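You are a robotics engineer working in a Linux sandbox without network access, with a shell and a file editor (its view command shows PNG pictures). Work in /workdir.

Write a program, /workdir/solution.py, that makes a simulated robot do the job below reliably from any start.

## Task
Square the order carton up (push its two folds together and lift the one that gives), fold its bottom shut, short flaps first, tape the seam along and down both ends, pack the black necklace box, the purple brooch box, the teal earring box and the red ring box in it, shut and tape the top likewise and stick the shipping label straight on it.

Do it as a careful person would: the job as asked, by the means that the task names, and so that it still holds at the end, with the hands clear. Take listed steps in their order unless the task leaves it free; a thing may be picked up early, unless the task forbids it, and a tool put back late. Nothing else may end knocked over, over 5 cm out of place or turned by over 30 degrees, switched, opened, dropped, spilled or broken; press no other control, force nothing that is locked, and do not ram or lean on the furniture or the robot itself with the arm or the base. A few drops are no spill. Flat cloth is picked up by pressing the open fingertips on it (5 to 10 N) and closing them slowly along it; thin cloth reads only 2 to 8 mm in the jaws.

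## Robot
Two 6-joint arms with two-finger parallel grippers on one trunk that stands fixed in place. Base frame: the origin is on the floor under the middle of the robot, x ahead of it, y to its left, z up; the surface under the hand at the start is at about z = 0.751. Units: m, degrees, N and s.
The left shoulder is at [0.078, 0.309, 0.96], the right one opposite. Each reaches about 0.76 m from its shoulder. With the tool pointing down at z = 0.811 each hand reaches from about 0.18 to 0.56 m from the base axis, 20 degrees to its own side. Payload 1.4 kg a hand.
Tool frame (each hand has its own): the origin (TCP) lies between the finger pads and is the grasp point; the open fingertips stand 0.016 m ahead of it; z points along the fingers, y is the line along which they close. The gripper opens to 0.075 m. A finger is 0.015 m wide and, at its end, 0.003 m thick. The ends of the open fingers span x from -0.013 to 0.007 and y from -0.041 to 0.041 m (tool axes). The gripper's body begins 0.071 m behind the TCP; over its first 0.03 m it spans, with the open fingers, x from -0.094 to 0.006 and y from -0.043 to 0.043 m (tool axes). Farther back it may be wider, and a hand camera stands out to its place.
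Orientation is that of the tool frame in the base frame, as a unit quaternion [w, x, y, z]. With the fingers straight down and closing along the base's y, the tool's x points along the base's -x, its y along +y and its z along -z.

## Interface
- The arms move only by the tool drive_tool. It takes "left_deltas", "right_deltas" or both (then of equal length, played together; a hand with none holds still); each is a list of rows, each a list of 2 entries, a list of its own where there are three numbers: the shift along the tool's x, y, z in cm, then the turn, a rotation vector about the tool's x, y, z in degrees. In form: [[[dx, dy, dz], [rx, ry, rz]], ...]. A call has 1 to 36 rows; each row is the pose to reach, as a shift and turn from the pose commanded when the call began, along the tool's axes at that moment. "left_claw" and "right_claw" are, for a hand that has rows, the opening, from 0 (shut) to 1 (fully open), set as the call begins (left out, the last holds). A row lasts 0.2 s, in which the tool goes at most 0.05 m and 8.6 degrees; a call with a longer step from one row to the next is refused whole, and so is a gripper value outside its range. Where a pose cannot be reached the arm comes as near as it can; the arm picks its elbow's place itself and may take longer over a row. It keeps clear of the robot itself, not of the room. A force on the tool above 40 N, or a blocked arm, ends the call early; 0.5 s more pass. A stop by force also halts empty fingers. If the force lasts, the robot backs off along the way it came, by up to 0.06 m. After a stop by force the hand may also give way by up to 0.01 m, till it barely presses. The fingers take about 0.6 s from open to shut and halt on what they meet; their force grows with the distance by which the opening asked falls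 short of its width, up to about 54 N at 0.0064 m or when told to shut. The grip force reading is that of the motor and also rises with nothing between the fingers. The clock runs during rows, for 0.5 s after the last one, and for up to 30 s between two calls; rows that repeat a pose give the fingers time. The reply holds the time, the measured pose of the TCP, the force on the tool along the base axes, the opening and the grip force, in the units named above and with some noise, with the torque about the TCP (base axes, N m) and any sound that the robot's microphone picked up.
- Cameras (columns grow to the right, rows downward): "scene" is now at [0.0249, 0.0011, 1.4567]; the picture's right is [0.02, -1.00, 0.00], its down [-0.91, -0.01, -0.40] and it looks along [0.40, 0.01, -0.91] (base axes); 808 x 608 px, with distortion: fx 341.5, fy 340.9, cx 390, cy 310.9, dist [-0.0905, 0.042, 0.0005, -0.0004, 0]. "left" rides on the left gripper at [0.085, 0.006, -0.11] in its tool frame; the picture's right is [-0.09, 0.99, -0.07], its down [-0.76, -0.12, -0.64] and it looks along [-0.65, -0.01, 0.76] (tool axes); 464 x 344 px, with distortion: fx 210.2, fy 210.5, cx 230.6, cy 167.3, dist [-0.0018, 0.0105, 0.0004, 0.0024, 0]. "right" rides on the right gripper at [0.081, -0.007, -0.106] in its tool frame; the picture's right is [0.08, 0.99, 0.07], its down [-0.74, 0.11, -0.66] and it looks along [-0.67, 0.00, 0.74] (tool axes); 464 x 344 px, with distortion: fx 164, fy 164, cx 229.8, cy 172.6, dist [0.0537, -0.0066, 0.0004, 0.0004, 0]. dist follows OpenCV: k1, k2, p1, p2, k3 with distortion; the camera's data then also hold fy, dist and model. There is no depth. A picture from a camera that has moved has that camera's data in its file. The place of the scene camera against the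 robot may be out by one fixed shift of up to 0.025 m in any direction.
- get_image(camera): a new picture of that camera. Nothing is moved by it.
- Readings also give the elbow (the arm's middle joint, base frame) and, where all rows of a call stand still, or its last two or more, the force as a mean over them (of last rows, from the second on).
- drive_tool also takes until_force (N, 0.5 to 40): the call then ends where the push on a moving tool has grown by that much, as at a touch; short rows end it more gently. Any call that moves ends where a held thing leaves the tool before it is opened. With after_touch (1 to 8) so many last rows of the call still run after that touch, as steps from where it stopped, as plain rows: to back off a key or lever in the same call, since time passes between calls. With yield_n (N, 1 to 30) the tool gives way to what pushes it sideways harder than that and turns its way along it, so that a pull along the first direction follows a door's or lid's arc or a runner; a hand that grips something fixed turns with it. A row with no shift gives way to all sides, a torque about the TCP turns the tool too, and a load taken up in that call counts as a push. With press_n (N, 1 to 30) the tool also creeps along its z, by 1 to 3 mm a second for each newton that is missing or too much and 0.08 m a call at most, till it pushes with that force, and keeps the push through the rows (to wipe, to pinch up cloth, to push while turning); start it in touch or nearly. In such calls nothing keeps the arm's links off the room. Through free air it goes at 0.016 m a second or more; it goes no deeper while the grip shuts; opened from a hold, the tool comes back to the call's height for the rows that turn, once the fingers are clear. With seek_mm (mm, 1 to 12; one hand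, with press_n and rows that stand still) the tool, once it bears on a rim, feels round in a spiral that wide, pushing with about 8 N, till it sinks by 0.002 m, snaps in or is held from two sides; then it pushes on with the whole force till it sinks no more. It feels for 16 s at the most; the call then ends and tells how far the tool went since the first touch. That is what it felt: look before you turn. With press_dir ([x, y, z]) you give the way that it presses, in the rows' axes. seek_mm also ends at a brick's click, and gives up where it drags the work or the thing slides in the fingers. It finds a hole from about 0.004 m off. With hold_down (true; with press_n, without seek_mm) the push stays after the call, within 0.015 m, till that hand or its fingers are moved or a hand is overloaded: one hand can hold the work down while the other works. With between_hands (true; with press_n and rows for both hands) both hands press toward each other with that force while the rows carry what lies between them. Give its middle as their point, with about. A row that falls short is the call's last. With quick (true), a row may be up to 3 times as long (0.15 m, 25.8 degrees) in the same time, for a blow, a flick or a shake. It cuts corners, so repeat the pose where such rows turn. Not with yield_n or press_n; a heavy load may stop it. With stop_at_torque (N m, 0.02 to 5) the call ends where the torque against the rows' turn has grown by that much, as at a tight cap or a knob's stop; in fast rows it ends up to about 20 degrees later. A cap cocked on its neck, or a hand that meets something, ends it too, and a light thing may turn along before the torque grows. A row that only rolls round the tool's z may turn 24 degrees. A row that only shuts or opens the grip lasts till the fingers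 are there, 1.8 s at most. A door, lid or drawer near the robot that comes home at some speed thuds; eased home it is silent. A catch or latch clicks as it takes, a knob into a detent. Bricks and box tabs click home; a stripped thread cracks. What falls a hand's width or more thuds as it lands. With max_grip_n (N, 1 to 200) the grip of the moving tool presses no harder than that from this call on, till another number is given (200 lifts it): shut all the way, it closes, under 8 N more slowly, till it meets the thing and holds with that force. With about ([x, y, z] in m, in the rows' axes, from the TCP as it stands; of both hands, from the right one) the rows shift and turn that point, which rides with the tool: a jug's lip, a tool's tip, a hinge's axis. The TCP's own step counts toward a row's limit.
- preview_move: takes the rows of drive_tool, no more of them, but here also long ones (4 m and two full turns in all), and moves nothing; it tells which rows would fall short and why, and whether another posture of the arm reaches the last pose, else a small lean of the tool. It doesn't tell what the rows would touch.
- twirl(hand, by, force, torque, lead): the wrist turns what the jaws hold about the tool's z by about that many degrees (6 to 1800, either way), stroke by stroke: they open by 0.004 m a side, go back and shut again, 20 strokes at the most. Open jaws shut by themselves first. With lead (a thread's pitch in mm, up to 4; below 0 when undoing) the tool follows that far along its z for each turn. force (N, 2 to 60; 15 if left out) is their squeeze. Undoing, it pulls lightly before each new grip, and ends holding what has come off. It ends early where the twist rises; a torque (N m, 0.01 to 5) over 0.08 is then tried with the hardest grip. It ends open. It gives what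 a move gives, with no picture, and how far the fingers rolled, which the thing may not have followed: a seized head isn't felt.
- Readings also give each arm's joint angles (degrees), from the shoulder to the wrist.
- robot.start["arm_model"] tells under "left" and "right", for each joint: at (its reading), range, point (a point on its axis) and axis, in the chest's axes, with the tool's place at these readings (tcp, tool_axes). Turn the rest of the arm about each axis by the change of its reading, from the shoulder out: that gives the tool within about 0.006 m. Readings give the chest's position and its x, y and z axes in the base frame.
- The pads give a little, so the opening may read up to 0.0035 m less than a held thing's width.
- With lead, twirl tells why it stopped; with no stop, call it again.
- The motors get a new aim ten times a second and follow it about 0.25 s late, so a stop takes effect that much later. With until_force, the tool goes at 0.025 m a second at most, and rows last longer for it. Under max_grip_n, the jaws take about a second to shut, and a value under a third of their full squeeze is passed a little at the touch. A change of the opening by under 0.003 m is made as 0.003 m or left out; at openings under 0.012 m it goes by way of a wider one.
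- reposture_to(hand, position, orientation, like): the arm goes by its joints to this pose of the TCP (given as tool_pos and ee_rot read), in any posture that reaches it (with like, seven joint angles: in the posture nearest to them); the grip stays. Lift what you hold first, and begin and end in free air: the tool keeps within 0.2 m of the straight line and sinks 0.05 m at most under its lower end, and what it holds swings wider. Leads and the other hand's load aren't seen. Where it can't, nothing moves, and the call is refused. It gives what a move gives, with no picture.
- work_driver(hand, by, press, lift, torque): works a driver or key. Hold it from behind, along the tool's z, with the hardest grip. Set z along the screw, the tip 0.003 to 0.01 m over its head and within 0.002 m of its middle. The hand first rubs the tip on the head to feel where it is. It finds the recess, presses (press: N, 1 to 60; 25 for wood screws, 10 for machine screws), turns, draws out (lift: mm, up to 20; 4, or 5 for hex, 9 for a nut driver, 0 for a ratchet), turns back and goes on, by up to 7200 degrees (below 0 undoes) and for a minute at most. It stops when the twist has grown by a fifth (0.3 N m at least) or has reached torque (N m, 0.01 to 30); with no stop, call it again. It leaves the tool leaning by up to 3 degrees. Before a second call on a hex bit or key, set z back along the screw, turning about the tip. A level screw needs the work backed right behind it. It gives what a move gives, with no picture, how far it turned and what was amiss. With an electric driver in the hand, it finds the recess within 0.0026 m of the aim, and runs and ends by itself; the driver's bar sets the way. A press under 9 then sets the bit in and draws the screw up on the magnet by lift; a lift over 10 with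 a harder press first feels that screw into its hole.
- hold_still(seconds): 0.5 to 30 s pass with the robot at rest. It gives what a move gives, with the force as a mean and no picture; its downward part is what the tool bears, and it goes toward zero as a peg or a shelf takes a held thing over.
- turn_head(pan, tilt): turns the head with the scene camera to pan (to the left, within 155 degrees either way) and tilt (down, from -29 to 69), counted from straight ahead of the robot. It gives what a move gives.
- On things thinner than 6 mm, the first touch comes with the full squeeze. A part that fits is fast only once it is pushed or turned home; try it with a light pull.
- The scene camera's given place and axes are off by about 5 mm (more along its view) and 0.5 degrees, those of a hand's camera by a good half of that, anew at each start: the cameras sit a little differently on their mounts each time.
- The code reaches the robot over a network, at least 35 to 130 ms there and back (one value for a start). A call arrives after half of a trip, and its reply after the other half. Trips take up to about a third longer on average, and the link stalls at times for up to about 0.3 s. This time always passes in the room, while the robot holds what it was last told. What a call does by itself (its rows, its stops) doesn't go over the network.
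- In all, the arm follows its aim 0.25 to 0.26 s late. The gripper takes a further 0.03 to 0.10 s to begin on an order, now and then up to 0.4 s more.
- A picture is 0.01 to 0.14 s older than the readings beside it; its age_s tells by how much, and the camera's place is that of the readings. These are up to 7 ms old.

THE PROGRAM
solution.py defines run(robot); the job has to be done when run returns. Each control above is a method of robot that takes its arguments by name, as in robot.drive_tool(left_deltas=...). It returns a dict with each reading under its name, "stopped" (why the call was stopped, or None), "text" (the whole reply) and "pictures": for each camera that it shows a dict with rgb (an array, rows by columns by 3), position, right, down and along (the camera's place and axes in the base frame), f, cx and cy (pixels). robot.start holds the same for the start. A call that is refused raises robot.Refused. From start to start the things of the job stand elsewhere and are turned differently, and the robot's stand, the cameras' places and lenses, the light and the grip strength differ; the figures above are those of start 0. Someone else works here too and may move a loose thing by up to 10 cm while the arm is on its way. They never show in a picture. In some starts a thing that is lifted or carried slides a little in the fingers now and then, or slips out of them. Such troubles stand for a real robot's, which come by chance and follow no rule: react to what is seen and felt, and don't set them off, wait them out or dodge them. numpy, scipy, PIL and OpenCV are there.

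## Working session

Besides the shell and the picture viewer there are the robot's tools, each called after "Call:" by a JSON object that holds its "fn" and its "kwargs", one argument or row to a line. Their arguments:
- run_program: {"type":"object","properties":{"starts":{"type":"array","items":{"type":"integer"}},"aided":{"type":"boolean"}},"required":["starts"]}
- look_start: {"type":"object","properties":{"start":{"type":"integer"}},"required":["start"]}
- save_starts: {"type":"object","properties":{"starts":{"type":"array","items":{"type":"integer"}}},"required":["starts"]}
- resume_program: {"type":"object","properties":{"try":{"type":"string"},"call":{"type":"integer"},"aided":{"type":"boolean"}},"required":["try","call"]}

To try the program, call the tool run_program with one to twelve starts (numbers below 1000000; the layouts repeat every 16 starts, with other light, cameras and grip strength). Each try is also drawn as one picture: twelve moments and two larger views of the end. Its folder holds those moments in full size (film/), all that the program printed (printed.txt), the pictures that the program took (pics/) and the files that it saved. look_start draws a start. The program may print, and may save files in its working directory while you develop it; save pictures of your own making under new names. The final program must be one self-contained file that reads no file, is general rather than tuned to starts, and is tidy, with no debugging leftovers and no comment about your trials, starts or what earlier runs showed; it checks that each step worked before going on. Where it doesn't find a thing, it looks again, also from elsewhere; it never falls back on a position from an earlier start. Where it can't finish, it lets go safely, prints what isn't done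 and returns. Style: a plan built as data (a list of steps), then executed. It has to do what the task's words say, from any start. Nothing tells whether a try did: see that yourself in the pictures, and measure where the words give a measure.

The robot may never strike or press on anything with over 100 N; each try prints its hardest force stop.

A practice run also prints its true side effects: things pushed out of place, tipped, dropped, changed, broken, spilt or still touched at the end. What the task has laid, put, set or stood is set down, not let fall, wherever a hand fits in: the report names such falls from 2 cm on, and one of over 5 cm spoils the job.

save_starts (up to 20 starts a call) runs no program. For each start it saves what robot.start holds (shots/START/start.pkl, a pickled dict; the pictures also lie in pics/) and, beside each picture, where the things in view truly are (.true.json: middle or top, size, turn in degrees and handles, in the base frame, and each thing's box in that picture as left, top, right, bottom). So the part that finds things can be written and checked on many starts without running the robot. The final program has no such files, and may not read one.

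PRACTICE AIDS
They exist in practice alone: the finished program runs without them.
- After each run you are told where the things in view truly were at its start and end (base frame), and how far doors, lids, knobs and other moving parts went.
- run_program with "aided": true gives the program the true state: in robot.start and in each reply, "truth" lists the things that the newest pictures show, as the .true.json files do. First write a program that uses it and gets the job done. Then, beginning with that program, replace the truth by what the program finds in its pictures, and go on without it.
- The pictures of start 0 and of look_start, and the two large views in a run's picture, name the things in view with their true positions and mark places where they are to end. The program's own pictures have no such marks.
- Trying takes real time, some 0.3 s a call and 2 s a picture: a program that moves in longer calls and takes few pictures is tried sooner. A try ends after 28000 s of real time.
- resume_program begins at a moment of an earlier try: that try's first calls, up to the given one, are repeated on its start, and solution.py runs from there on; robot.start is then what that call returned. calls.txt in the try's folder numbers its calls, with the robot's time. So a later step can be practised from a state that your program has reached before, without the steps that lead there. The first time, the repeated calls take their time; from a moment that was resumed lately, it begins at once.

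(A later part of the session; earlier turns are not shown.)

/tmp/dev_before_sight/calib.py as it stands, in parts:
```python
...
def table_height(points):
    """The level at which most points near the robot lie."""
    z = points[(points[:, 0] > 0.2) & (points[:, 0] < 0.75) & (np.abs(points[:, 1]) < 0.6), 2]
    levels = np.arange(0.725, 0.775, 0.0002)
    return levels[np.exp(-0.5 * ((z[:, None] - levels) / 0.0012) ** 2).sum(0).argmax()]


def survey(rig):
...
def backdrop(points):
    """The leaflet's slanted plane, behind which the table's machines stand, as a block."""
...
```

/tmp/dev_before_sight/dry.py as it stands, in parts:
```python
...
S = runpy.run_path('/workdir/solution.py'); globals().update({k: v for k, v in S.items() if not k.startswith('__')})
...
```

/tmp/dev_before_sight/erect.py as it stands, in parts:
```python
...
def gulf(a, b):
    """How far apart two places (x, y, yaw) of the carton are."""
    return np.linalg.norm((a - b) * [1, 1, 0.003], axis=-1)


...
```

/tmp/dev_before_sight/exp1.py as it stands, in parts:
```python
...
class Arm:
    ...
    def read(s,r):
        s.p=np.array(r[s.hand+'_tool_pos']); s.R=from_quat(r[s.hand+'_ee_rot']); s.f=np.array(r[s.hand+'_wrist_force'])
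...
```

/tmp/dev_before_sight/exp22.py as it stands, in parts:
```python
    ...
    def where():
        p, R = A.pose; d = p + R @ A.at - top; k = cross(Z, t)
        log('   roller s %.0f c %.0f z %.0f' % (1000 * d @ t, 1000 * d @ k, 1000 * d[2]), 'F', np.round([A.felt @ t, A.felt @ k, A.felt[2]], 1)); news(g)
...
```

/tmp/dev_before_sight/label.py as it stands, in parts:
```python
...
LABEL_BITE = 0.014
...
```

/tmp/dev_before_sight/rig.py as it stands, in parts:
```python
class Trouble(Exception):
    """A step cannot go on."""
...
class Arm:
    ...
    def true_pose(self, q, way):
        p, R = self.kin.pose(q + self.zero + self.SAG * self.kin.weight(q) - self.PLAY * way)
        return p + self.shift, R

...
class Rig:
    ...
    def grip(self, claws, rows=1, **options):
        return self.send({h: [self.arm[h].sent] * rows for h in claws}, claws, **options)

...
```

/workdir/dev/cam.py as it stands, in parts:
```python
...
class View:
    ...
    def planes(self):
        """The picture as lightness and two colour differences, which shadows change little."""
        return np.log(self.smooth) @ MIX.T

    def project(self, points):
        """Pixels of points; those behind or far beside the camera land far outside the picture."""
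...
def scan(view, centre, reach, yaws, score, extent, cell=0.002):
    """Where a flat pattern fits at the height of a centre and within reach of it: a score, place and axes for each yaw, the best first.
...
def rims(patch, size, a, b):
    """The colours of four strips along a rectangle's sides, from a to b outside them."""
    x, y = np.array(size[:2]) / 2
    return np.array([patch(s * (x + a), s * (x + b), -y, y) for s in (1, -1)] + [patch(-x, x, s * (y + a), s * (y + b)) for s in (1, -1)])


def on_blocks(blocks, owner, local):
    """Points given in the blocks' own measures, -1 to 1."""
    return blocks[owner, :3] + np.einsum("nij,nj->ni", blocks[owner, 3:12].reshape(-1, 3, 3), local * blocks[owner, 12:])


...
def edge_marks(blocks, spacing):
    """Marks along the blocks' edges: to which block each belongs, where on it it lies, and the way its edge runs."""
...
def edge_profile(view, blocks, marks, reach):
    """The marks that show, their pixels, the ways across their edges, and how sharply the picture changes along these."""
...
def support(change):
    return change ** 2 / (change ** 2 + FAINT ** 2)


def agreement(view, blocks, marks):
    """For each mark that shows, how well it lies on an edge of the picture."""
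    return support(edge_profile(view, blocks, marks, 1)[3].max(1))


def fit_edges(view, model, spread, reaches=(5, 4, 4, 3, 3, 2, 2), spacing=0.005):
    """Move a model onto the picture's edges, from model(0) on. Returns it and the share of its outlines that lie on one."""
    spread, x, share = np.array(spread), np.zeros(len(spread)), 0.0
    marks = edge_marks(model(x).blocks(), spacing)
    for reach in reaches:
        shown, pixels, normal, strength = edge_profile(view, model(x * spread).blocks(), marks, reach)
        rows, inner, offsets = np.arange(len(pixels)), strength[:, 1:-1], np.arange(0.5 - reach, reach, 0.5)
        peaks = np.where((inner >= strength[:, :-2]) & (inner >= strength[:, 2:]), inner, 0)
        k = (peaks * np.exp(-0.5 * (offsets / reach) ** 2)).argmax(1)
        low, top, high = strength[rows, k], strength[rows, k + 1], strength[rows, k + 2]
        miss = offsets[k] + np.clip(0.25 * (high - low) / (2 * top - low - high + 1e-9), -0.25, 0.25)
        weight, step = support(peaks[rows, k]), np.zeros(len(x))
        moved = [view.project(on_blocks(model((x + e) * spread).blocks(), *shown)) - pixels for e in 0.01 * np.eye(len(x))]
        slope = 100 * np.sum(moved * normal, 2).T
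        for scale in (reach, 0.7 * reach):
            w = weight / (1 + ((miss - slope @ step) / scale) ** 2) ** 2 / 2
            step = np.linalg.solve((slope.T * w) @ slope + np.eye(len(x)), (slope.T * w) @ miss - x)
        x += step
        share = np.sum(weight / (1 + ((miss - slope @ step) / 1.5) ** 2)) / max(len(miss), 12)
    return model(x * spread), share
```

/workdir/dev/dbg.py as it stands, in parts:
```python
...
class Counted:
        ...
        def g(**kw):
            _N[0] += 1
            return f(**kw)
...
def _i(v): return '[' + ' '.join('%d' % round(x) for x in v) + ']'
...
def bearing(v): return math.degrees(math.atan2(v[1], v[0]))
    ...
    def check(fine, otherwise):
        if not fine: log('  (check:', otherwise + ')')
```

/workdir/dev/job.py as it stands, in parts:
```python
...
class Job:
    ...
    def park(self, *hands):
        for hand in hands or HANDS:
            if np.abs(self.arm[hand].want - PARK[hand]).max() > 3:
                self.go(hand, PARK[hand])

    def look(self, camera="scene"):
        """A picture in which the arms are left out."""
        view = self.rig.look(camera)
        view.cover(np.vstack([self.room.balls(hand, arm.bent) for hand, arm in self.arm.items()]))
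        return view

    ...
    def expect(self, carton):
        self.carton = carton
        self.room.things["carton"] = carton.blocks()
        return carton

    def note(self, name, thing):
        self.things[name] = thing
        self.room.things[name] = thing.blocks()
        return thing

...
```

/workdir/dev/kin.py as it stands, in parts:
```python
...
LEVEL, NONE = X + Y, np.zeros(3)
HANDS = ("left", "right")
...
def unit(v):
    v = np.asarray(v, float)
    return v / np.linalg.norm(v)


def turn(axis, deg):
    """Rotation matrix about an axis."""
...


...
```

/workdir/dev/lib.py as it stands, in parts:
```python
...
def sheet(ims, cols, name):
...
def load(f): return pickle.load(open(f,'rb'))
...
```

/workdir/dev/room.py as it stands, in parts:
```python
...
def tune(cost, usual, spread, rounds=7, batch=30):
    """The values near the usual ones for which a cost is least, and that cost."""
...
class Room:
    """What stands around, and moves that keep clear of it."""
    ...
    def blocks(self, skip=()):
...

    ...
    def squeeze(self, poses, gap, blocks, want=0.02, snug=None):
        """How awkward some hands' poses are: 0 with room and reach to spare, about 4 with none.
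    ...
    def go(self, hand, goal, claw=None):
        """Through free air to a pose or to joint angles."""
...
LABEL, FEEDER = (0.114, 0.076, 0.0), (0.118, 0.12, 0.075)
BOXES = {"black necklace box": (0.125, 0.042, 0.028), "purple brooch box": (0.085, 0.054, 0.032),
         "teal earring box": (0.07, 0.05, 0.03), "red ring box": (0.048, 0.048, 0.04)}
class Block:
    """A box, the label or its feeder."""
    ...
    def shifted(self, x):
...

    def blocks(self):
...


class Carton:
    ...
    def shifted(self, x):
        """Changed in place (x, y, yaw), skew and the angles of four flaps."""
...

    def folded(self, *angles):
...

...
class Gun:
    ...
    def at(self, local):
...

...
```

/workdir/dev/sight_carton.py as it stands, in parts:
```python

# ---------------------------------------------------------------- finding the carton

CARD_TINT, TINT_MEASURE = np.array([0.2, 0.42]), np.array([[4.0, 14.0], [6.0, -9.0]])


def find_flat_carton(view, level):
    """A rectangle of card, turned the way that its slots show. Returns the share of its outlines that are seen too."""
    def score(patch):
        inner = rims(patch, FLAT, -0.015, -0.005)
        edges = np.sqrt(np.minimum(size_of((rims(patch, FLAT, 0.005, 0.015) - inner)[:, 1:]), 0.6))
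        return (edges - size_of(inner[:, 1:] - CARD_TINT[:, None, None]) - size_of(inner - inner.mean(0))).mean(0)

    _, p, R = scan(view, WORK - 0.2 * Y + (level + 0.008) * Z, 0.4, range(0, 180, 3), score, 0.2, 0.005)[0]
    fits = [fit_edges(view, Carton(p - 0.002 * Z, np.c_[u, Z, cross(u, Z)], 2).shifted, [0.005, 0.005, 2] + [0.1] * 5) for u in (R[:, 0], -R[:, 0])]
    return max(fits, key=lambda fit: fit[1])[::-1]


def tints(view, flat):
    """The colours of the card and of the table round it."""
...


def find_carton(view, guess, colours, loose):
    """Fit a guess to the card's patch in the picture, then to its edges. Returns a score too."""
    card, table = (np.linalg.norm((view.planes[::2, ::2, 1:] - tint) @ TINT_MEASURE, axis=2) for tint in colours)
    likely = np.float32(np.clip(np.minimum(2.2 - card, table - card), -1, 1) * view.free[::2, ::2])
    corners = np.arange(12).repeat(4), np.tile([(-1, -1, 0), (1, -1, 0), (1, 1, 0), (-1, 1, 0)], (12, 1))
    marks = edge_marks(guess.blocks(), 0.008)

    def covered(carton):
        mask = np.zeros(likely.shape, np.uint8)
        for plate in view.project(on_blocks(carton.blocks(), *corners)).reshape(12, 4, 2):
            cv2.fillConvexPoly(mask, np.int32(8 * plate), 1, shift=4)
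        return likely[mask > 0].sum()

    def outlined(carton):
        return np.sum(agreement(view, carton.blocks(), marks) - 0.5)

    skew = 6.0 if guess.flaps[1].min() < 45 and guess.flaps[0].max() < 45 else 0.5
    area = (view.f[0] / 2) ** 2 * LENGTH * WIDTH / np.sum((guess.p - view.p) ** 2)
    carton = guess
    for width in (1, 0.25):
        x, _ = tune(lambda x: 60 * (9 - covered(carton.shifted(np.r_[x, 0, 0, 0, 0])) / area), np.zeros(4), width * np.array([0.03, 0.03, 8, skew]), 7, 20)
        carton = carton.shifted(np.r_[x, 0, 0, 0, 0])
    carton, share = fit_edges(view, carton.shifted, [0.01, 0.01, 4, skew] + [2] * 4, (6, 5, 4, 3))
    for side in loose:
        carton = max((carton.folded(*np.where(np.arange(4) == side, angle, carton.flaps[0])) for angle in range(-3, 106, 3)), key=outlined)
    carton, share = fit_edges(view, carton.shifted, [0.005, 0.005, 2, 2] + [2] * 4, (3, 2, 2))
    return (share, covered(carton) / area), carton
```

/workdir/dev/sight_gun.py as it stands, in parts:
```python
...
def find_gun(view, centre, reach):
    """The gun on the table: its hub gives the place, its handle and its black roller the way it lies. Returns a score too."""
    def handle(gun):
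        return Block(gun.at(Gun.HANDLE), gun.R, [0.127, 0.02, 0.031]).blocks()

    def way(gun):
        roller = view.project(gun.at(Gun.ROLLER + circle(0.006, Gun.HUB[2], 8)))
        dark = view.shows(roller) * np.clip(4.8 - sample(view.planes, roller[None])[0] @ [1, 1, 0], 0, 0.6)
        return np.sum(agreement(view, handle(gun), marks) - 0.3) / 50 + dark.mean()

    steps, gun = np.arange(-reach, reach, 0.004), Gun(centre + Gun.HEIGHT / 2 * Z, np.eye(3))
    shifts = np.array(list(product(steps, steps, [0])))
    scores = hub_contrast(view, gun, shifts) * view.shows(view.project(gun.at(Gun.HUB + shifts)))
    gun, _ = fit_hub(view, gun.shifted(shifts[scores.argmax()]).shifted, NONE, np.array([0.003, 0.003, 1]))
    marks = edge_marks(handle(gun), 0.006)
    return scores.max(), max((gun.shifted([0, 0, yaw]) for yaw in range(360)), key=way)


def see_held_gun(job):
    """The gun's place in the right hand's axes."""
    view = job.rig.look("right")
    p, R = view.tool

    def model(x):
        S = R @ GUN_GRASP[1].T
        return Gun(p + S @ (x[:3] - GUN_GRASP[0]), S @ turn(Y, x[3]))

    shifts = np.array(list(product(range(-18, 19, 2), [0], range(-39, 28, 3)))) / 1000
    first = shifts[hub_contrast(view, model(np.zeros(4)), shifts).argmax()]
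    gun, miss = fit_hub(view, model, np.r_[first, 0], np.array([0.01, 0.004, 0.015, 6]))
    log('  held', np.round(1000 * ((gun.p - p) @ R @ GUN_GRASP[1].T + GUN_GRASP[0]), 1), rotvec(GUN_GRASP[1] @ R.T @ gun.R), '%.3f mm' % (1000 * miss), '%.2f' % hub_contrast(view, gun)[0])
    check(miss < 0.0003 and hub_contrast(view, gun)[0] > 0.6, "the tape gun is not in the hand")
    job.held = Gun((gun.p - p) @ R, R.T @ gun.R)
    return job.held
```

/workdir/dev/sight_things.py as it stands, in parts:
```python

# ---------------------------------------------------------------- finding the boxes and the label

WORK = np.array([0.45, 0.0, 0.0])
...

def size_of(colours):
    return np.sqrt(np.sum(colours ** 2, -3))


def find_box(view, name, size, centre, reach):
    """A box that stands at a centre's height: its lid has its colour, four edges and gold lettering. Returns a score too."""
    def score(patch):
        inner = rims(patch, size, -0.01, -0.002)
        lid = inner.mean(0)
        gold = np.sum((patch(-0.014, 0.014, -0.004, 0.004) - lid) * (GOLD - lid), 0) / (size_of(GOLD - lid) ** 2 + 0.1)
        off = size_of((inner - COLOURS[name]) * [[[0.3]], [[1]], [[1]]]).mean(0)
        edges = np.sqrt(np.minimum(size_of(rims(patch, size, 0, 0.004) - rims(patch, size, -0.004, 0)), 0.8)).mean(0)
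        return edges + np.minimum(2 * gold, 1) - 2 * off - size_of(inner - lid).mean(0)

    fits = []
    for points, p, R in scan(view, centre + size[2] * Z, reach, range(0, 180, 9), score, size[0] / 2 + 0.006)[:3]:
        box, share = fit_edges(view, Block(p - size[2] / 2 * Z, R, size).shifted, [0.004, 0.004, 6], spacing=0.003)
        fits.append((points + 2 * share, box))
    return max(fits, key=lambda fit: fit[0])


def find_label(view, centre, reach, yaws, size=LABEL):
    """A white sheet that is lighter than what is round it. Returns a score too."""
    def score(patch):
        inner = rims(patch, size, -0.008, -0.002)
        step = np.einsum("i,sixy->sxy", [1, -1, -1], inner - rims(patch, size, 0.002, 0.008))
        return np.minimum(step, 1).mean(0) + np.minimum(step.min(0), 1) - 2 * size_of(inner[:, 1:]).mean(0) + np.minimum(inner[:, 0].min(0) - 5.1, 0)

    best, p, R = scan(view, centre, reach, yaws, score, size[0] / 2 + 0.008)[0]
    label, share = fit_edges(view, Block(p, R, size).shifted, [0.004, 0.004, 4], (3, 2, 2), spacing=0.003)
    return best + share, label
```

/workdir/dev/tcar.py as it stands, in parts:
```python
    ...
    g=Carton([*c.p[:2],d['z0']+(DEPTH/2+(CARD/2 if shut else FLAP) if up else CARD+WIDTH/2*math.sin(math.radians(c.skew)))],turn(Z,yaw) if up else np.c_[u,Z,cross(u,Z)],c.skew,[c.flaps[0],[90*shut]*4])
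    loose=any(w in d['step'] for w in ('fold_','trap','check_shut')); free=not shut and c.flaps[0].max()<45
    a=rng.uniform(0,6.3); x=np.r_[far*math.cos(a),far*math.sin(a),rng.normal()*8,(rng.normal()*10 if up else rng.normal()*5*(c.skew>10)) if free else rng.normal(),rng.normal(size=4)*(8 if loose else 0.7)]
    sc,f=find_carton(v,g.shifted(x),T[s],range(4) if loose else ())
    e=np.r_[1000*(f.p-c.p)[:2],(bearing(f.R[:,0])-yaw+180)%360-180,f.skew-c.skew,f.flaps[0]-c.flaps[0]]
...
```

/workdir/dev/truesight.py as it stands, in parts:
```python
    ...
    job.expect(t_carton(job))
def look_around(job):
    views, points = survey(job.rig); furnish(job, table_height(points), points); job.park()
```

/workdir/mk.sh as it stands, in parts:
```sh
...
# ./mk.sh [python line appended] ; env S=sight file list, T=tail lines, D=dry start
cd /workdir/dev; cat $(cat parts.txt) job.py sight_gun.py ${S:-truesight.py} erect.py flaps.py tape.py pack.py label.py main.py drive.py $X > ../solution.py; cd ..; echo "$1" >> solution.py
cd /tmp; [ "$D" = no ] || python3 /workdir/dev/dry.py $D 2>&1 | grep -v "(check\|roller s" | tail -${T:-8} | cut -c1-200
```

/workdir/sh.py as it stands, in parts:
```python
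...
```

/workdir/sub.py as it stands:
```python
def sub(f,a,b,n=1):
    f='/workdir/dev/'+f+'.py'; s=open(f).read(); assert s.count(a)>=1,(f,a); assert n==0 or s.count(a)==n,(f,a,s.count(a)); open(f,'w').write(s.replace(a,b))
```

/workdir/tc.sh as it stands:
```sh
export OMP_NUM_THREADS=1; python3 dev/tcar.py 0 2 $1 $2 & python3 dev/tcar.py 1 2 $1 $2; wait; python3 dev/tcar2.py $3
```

```bash
cd /workdir && cat > /tmp/a.py <<'E'
exec(open('/workdir/dev/sol.py').read()); out=load('/tmp/tc0.pkl')+load('/tmp/tc1.pkl'); S={}
for i,st,sc,e,im in sorted(out,key=lambda o:o[1]):
    if im is not None and st[0] in '39': S.setdefault(st,[]).append((i,e,im))
ims=[]
for k,v in S.items(): print(k,len(v),' '.join(_i(e[4:]) for i,e,im in v[:5])); ims.append(v[0][2])
sheet(ims,4,'m')
E
python3 /tmp/a.py
```

```text
3 0 fold_short_flaps 8 [2 0 -1 -97] [0 1 -1 -95] [0 3 0 -92] [0 1 0 -17] [0 1 -1 -95]
3 3 fold_long_flaps 11 [0 -47 9 15] [0 -49 8 15] [-1 -50 -1 0] [0 -47 9 15] [-4 -50 8 0]
3 5 tape_seam 2 [1 -2 13 -1] [2 0 11 -1]
3 7 check_shut 7 [-62 6 -31 -3] [-66 -50 -29 -10] [-65 -51 -30 -10] [-4 -47 -1 15] [-8 -48 -28 -5]
9 0 place_carton 1 [-1 -1 0 2]
9 1 fold_short_flaps 5 [-1 -30 2 1] [-1 -6 1 13] [-1 -34 0 2] [-1 -30 1 1] [-1 -30 0 1]
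9 2 trap_short_flaps 4 [0 -56 0 0] [0 -55 0 0] [-9 -2 2 1] [-1 -54 1 -1]
9 3 fold_long_flaps 5 [-1 6 2 -49] [-1 15 2 -49] [-71 9 2 -49] [0 -3 3 -50] [2 15 2 -50]
9 7 check_shut 5 [-32 12 -62 -51] [3 12 -3 -49] [-32 6 2 -49] [-32 12 -61 -51] [-32 0 2 -50]
```

View /workdir/v/m.png

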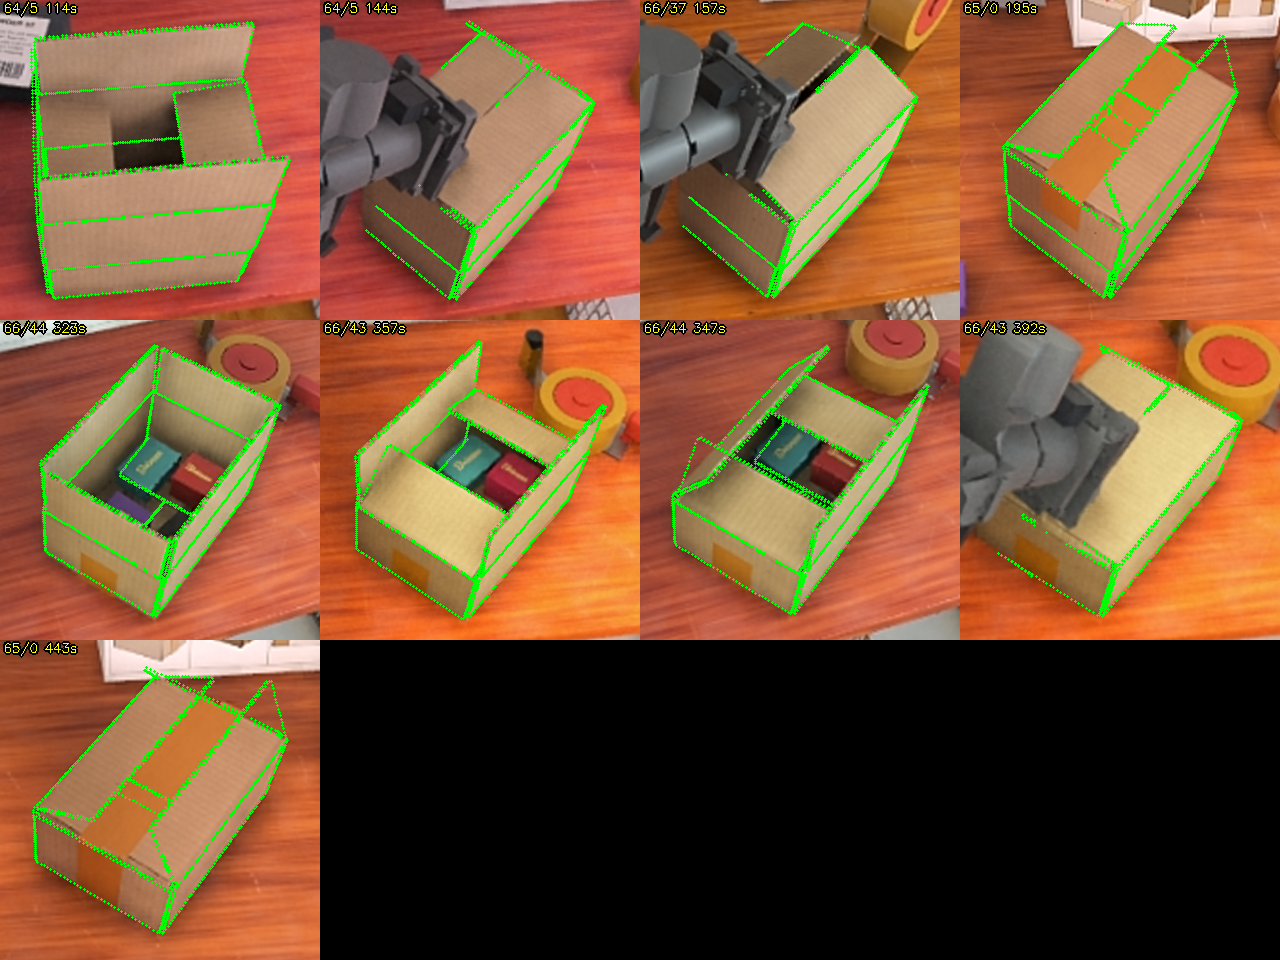

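```bash
cd /workdir && cat > /tmp/e.py <<'E'
from sub import sub
sub('cam','''    """For each mark that shows, how well it lies on an edge of the picture."""
    return support(edge_profile(view, blocks, marks, 1)[3].max(1))''','''    """For each spot of the picture on which marks show, how well they lie on an edge."""
    _, pixels, _, strength = edge_profile(view, blocks, marks, 1)
    spots, spot = np.unique(pixels // 5 @ [1, 1000], return_inverse=True)
    best = np.zeros(len(spots))
    np.maximum.at(best, spot, support(strength.max(1)))
    return best''')
sub('sight_carton','''        return np.sum(agreement(view, carton.blocks(), marks) - 0.5)
''','''        surprise = np.minimum(np.abs(carton.flaps - guess.flaps), 30).sum() / 10
        return np.sum(agreement(view, carton.blocks(), marks) - 0.5) + covered(carton) / 20 - surprise
''')
sub('sight_carton',"edge_marks(guess.blocks(), 0.008)","edge_marks(guess.blocks(), 0.005)")
sub('sight_carton',"table - card), -1, 1)","table - card), -0.6, 1)")
sub('sight_gun',"np.sum(agreement(view, handle(gun), marks) - 0.3) / 50","np.sum(agreement(view, handle(gun), marks) - 0.3) / 40")
sub('tcar',"loose=any(w in d['step'] for w in ('fold_','trap','check_shut'))","wrong=up and c.flaps[0].max()<9 and 'place_c' in d['step']; loose=(1,3) if wrong or 'fold_s' in d['step'] else (2,1,3) if 'trap' in d['step'] else (0,2) if 'fold_l' in d['step'] or 'tape' in d['step'] or 'take_g' in d['step'] else ()")
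sub('tcar',"    sc,f=find_carton(v,g.shifted(x),T[s],range(4) if loose else ())","    if wrong: x[3]=0; x[5::2]=80\n    if loose==(0,2): x[4:]=90-c.flaps[0]\n    if loose==(1,3): x[4::2]*=0.1\n    sc,f=find_carton(v,g.shifted(x),T[s],loose)")
E
PYTHONPATH=. python3 /tmp/e.py; S="sight_things.py sight_carton.py truesight.py" D=no ./mk.sh; sh tc.sh 1 0.1
```

```text
184 0.6 s each
183 0.6 s each
62/6 056s 1 1 open_carton [0.49, 2.16] [4 -3 1 4 1 0 -3 -3]
63/1 067s 1 1 open_carton [0.66, 2.25] [0 -2 0 2 3 3 -8 -2]
63/6 057s 1 1 open_carton [0.62, 1.94] [-1 0 0 1 3 2 -8 -2]
66/44 446s 10 0 stick_label [0.59, 0.34] [3 -2 0 1 -21 0 -2 -7]
66/44 448s 11 0 straighten_ [0.6, 0.35] [3 -2 0 1 -21 0 -3 0]
66/44 447s 11 0 straighten_ [0.61, 0.44] [3 -2 0 1 -20 0 -3 0]
67/37 468s 11 0 straighten_ [0.6, 0.47] [2 0 0 1 -3 -8 1 -8]
66/44 067s 2 0 stand_carton [0.59, 1.26] [5 -2 0 0 0 -1 -1 -1]
67/33 108s 3 0 fold_short_f [0.6, 1.68] [3 0 0 1 0 -4 0 -13]
64/0 112s 3 0 fold_short_f [0.62, 2.03] [3 0 0 0 1 5 -1 -11]
67/38 098s 3 0 fold_short_f [0.59, 1.66] [2 -2 1 0 2 1 -1 16]
66/43 142s 3 3 fold_long_fl [0.53, 0.69] [0 1 0 1 -2 0 -62 0]
66/43 357s 9 1 fold_short_f [0.61, 1.16] [-1 1 0 0 -1 -15 2 1]
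67/37 348s 9 1 fold_short_f [0.71, 1.15] [1 0 0 1 -1 -9 1 1]
67/37 363s 9 2 trap_short_f [0.64, 0.88] [0 0 0 1 -11 0 1 -1]
15 bad of 367
```

```bash
cd /workdir && cat > /tmp/a.py <<'E'
exec(open('/workdir/dev/sol.py').read()); out=load('/tmp/tc0.pkl')+load('/tmp/tc1.pkl')
sheet([im for i,st,sc,e,im in out if i in ('66/43 142s','66/43 357s','67/37 363s','67/33 108s')],4,'m')
E
python3 /tmp/a.py
```

```text
(no output)
```

View /workdir/v/m.png

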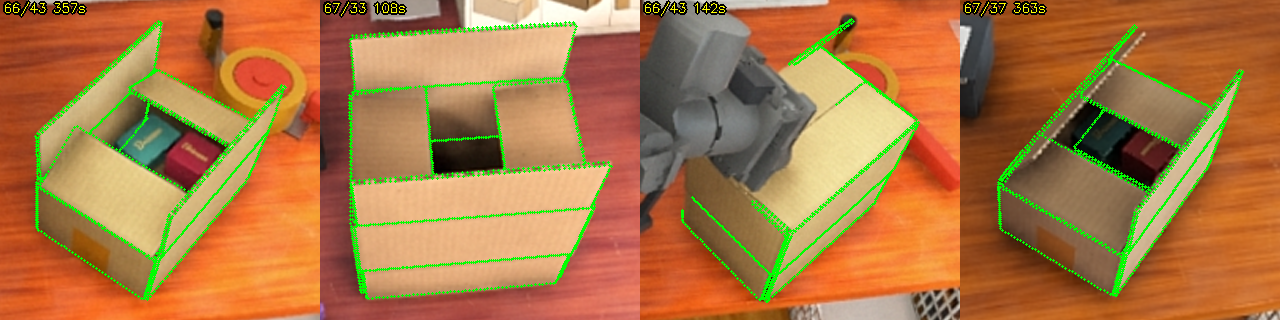

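```bash
cd /workdir && cat > /tmp/e.py <<'E'
from sub import sub
sub('cam','''def fit_edges(''','''def covered(view, likely, blocks):
    """The sum of a half-size map over the patch that some thin plates make in the picture."""
    corners = on_blocks(blocks, np.arange(len(blocks)).repeat(4), np.tile([(-1, -1, 0), (1, -1, 0), (1, 1, 0), (-1, 1, 0)], (len(blocks), 1)))
    mask = np.zeros(likely.shape, np.uint8)
    for plate in view.project(corners).reshape(-1, 4, 2):
        cv2.fillConvexPoly(mask, np.int32(8 * np.clip(plate, -999, 1999)), 1, shift=4)
    return likely[mask & view.free[::2, ::2] > 0].sum()


def fit_edges(''')
s=open('dev/sight_carton.py').read()
s=s[:s.index('def find_carton')]+'''def find_carton(view, guess, colours, taped):
    """Fit a guess to the card's patch in the picture, then to its edges, and try the bent flaps at all angles."""
    card, table = (np.linalg.norm((view.planes[::2, ::2, 1:] - tint) @ TINT_MEASURE, axis=2) for tint in colours)
    likely, marks = np.clip(np.minimum(2.2 - card, table - card), -0.6, 1), edge_marks(guess.blocks(), 0.005)
    loose = (guess.flaps[0] > 15) & (not taped) & np.tile([True, guess.flaps[0, ::2].min() < 45], 2)
    skew = 6.0 if guess.flaps.max() < 45 else 0.5

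    def fitting(carton):
        surprise = np.minimum(np.abs(carton.flaps - guess.flaps), 30).sum() / 4
        return np.sum(agreement(view, carton.blocks(), marks) - 0.5) + covered(view, likely, carton.blocks()) / 20 - surprise

    carton = guess
    for spread in np.outer([1, 0.25], [0.03, 0.03, 8, skew]):
        x, _ = tune(lambda x: (likely.size - covered(view, likely, carton.shifted(np.pad(x, (0, 4))).blocks())) / 40, np.zeros(4), spread, 7, 20)
        carton = carton.shifted(np.pad(x, (0, 4)))
    _, carton = fit_edges(view, carton.shifted, [0.01, 0.01, 4, skew] + [0.2] * 4, (6, 5, 4, 3))
    for side in np.flatnonzero(loose):
        carton = max((carton.folded(*np.where(np.arange(4) == side, angle, carton.flaps[0])) for angle in range(0, 103, 3)), key=fitting)
    return fit_edges(view, carton.shifted, [0.005, 0.005, 2, 2, *np.where(carton.flaps[0] < 15, 0.7, 0.2)], (3, 2, 2))
'''
s=s.replace('''    return max(fits, key=lambda fit: fit[1])[::-1]''','''    return best(fits)''').replace(' Returns the share of its outlines that are seen too.','')
open('dev/sight_carton.py','w').write(s)
sub('cam','Returns it and the share of its outlines that lie on one.','Returns the share of its outlines that lie on one, and the model.')
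sub('cam','    return model(x * spread), share','    return share, model(x * spread)')
sub('sight_things','''        box, share = fit_edges''','''        share, box = fit_edges''')
sub('sight_things','''    return max(fits, key=lambda fit: fit[0])''','''    return best(fits)''')
sub('sight_things','''def size_of''','''def best(finds):
    """Every finder gives a score and the thing."""
    return max(finds, key=lambda find: find[0])


def size_of''')
s=open('dev/sight_things.py').read().replace(' Returns a score too.','').replace('finding the boxes and the label','finding things in a picture')
s=s[:s.index('def find_label')]+'''def find_label(view, centre, reach, yaws):
    """A white sheet that is lighter than what is round it."""
    def score(patch):
        inner = rims(patch, LABEL, -0.008, -0.002)
        step = np.minimum(np.einsum("i,sixy->sxy", [1, -1, -1], inner - rims(patch, LABEL, 0.002, 0.008)), 1)
        return step.mean(0) + step.min(0) - 2 * size_of(inner[:, 1:]).mean(0) + np.minimum(inner[:, 0].min(0) - 5.1, 0)

    points, p, R = scan(view, centre, reach, yaws, score, LABEL[0] / 2 + 0.008)[0]
    share, label = fit_edges(view, Block(p, R, LABEL).shifted, [0.004, 0.004, 4], (3, 2, 2), spacing=0.003)
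    return points + share, label


def find_held_label(view, tip, way):
    """The label as it droops from the fingertips."""
    def model(x):
        R = turn(Z, bearing(way) + x[2]) @ turn(Y, DROOP + x[3])
        return Block(tip + R @ [LABEL[0] / 2 - LABEL_BITE + x[0], x[1], 0], R, LABEL)

    light, red, yellow = np.moveaxis(view.planes[::2, ::2], 2, 0)
    white, spread = np.clip(np.minimum(light - 5, 0.2 - np.hypot(red, yellow - 0.04)) * 15, -0.6, 1), [0.002, 0.002, 6, 6]
    first, _ = tune(lambda x: (white.size - covered(view, white, model(x).blocks())) / 5, np.zeros(4), spread, 8, 30)
    share, label = fit_edges(view, lambda x: model(first + x), spread, (3, 2, 2), spacing=0.003)
    return share * (covered(view, white, label.blocks()) > 30), label
'''
open('dev/sight_things.py','w').write(s)
s=open('dev/sight_gun.py').read().replace(' Returns a score too.','')
i=s.index('def see_held_gun'); held=s[i:]; open('dev/sight_gun.py','w').write(s[:i].rstrip()+'\n')
s=open('dev/sight_carton.py').read().replace('# ---------------------------------------------------------------- finding the carton\n\n','')
line='CARD_TINT, TINT_MEASURE = np.array([0.2, 0.42]), np.array([[4.0, 14.0], [6.0, -9.0]])\n'
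open('dev/sight_carton.py','w').write(s.replace(line+'\n\n',''))
sub('sight_things','GOLD = ',line+'GOLD = ')
open('dev/see.py','w').write('''

# ---------------------------------------------------------------- looking

EYE = np.array([0.083, 0, -0.108])


def look_down_on(job, hand, spot):
    """A hand's picture of a spot from above."""
    arm, blocks = job.arm[hand], job.room.blocks()

    def cost(q):
        p, R = pose = arm.true_pose(q, 0)
        sight = spot - p - R @ EYE
        return (2 * job.room.squeeze({hand: pose}, arm.gap, blocks, 0.04) + np.sum((sight / 0.1 + 3.3 * Z) ** 2)
                + np.sum(((unit(sight) @ R - turn(Y, -18) @ Z) / 0.15) ** 2))

    job.go(hand, arm.true_pose(tune(cost, arm.USUAL, [35, 20, 25, 30, 25, 50], 12, 40)[0], 0))
    job.rig.grip({hand: arm.claw})
    view = job.look(hand)
    job.park(hand)
    return view


def see(job, name, find, enough, near, camera="scene"):
    """Find a thing with a camera; failing that, with the free hands out of the way, and then with their cameras."""
    def views():
        yield job.look(camera)
        job.park(*free)
        yield job.look()
        for hand in free:
            with suppress(Trouble):
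                yield look_down_on(job, hand, near * LEVEL + job.room.level * Z)

    free = [h for h in HANDS[::1 if near[1] > 0 else -1] if h not in job.room.carried and not job.arm[h].push.any()]
    for view in views():
        score, thing = find(view)
        note_seen(job, name, score, thing, view)
        if score > enough:
            return thing
    raise Trouble(f"the {name} is not to be seen")


def see_carton(job):
    """The carton as it should be by now; failing that, as it was last seen."""
    def find(view):
        found = find_carton(view, job.carton, job.tints, job.taped)
        return found if found[0] > 0.5 else best([found, find_carton(view, job.things["carton"], job.tints, job.taped)])

    return job.expect(job.note("carton", see(job, "carton", find, 0.42, job.carton.p)))


def check_unmoved(job):
    """With the hands near it, the carton should still be where it was."""
    share, carton = find_carton(job.look(), job.carton, job.tints, True)
    note_seen(job, "carton?", share, carton, None)
    check(share > 0.35 and gulf(carton.place, job.carton.place) < 0.012, "the carton has been moved")


def see_gun(job, camera="scene"):
    near, reach = (job.things["gun"].p, 0.16) if "gun" in job.room.things else (WORK - 0.42 * Y, 0.32)
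    return job.note("gun", see(job, "tape gun", lambda view: find_gun(view, near * LEVEL + job.room.level * Z, reach), 0.75, near, camera))


def see_box(job, name, camera="scene"):
    """A box near where it was; failing that, anywhere and on any face."""
    def find(view):
        found = find_box(view, name, size, near * LEVEL + floor, reach)
        return found if found[0] > 1.8 else best(find_box(view, name, BOXES[name] @ order, WORK + floor, 0.4) for order in np.array([[X, Y, Z], [X, Z, Y]]))

    box, floor = job.things.get(name), job.room.level * Z
    near, size, reach = (box.p, box.size, 0.12) if box else (WORK + 0.1 * Y, BOXES[name], 0.3)
    return job.note(name, see(job, name, find, 1.7, near, camera))


def see_label(job):
    near = WORK + [0.12, 0.06, job.room.level + FEEDER[2]]
    label = job.note("label", see(job, "label", lambda view: find_label(view, near, 0.28, range(-54, 55, 6)), 1.8, near))
    job.note("feeder", Block(label.p + label.R @ [0.026, 0, -FEEDER[2] / 2], label.R, FEEDER))
    return label


'''+held+'''

def look_around(job):
    """Learn the arms' and cameras' errors, and find the table and all things on it."""
    views, points = survey(job.rig)
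    job.room = room = Room(job.rig, table_height(points))
    room.things["back"] = [backdrop(points)]
    job.expect(job.note("carton", see(job, "flat carton", lambda view: find_flat_carton(view, room.level), 0.42, WORK - 0.2 * Y)))
    job.tints = tints(views[-1], job.carton)
    see_label(job)
    job.gun_home = see_gun(job)
    for name in BOXES:
        see_box(job, name)
    job.park(*HANDS)
''')
E
PYTHONPATH=. python3 /tmp/e.py; grep -n "park()" dev/*.py | wc -l; grep -n "taken_at\|job.tries" dev/{room,job,erect,flaps,tape,pack,label,main,drive}.py; ./sh.py 67/38 2 0.7 264l
```

```text
11
dev/room.py:93:        self.load, self.taken_at = {h: np.zeros((0, 3)) for h in HANDS}, {}
dev/room.py:108:        p, R = self.taken_at[hand] = self.rig.arm[hand].pose
dev/room.py:113:        self.taken_at.pop(hand, None)
dev/erect.py:148:    u, start, hard = c.R[:, 0], max(0, c.skew - 3), 14 + 3 * job.tries
dev/tape.py:52:        job.move({"right": roller(*row)}, step=row[5], spin=4, push={"right": (1 + 0.2 * job.tries) * (row[3] * way + row[4] * Z)})
dev/main.py:21:        arm, taken_at = job.arm[hand], room.taken_at.get(hand)
dev/main.py:25:            if taken_at:
dev/main.py:27:                job.go(hand, raised(taken_at, 0.06))
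dev/main.py:28:                job.move({hand: taken_at}, step=0.012)
dev/drive.py:41:        for job.tries in range(tries if k >= at[0] else 0):
dev/drive.py:44:                    if (k, i) < at and not job.tries: continue
dev/drive.py:53:                if job.tries == tries - 1: return
(241, 650, 3)
```

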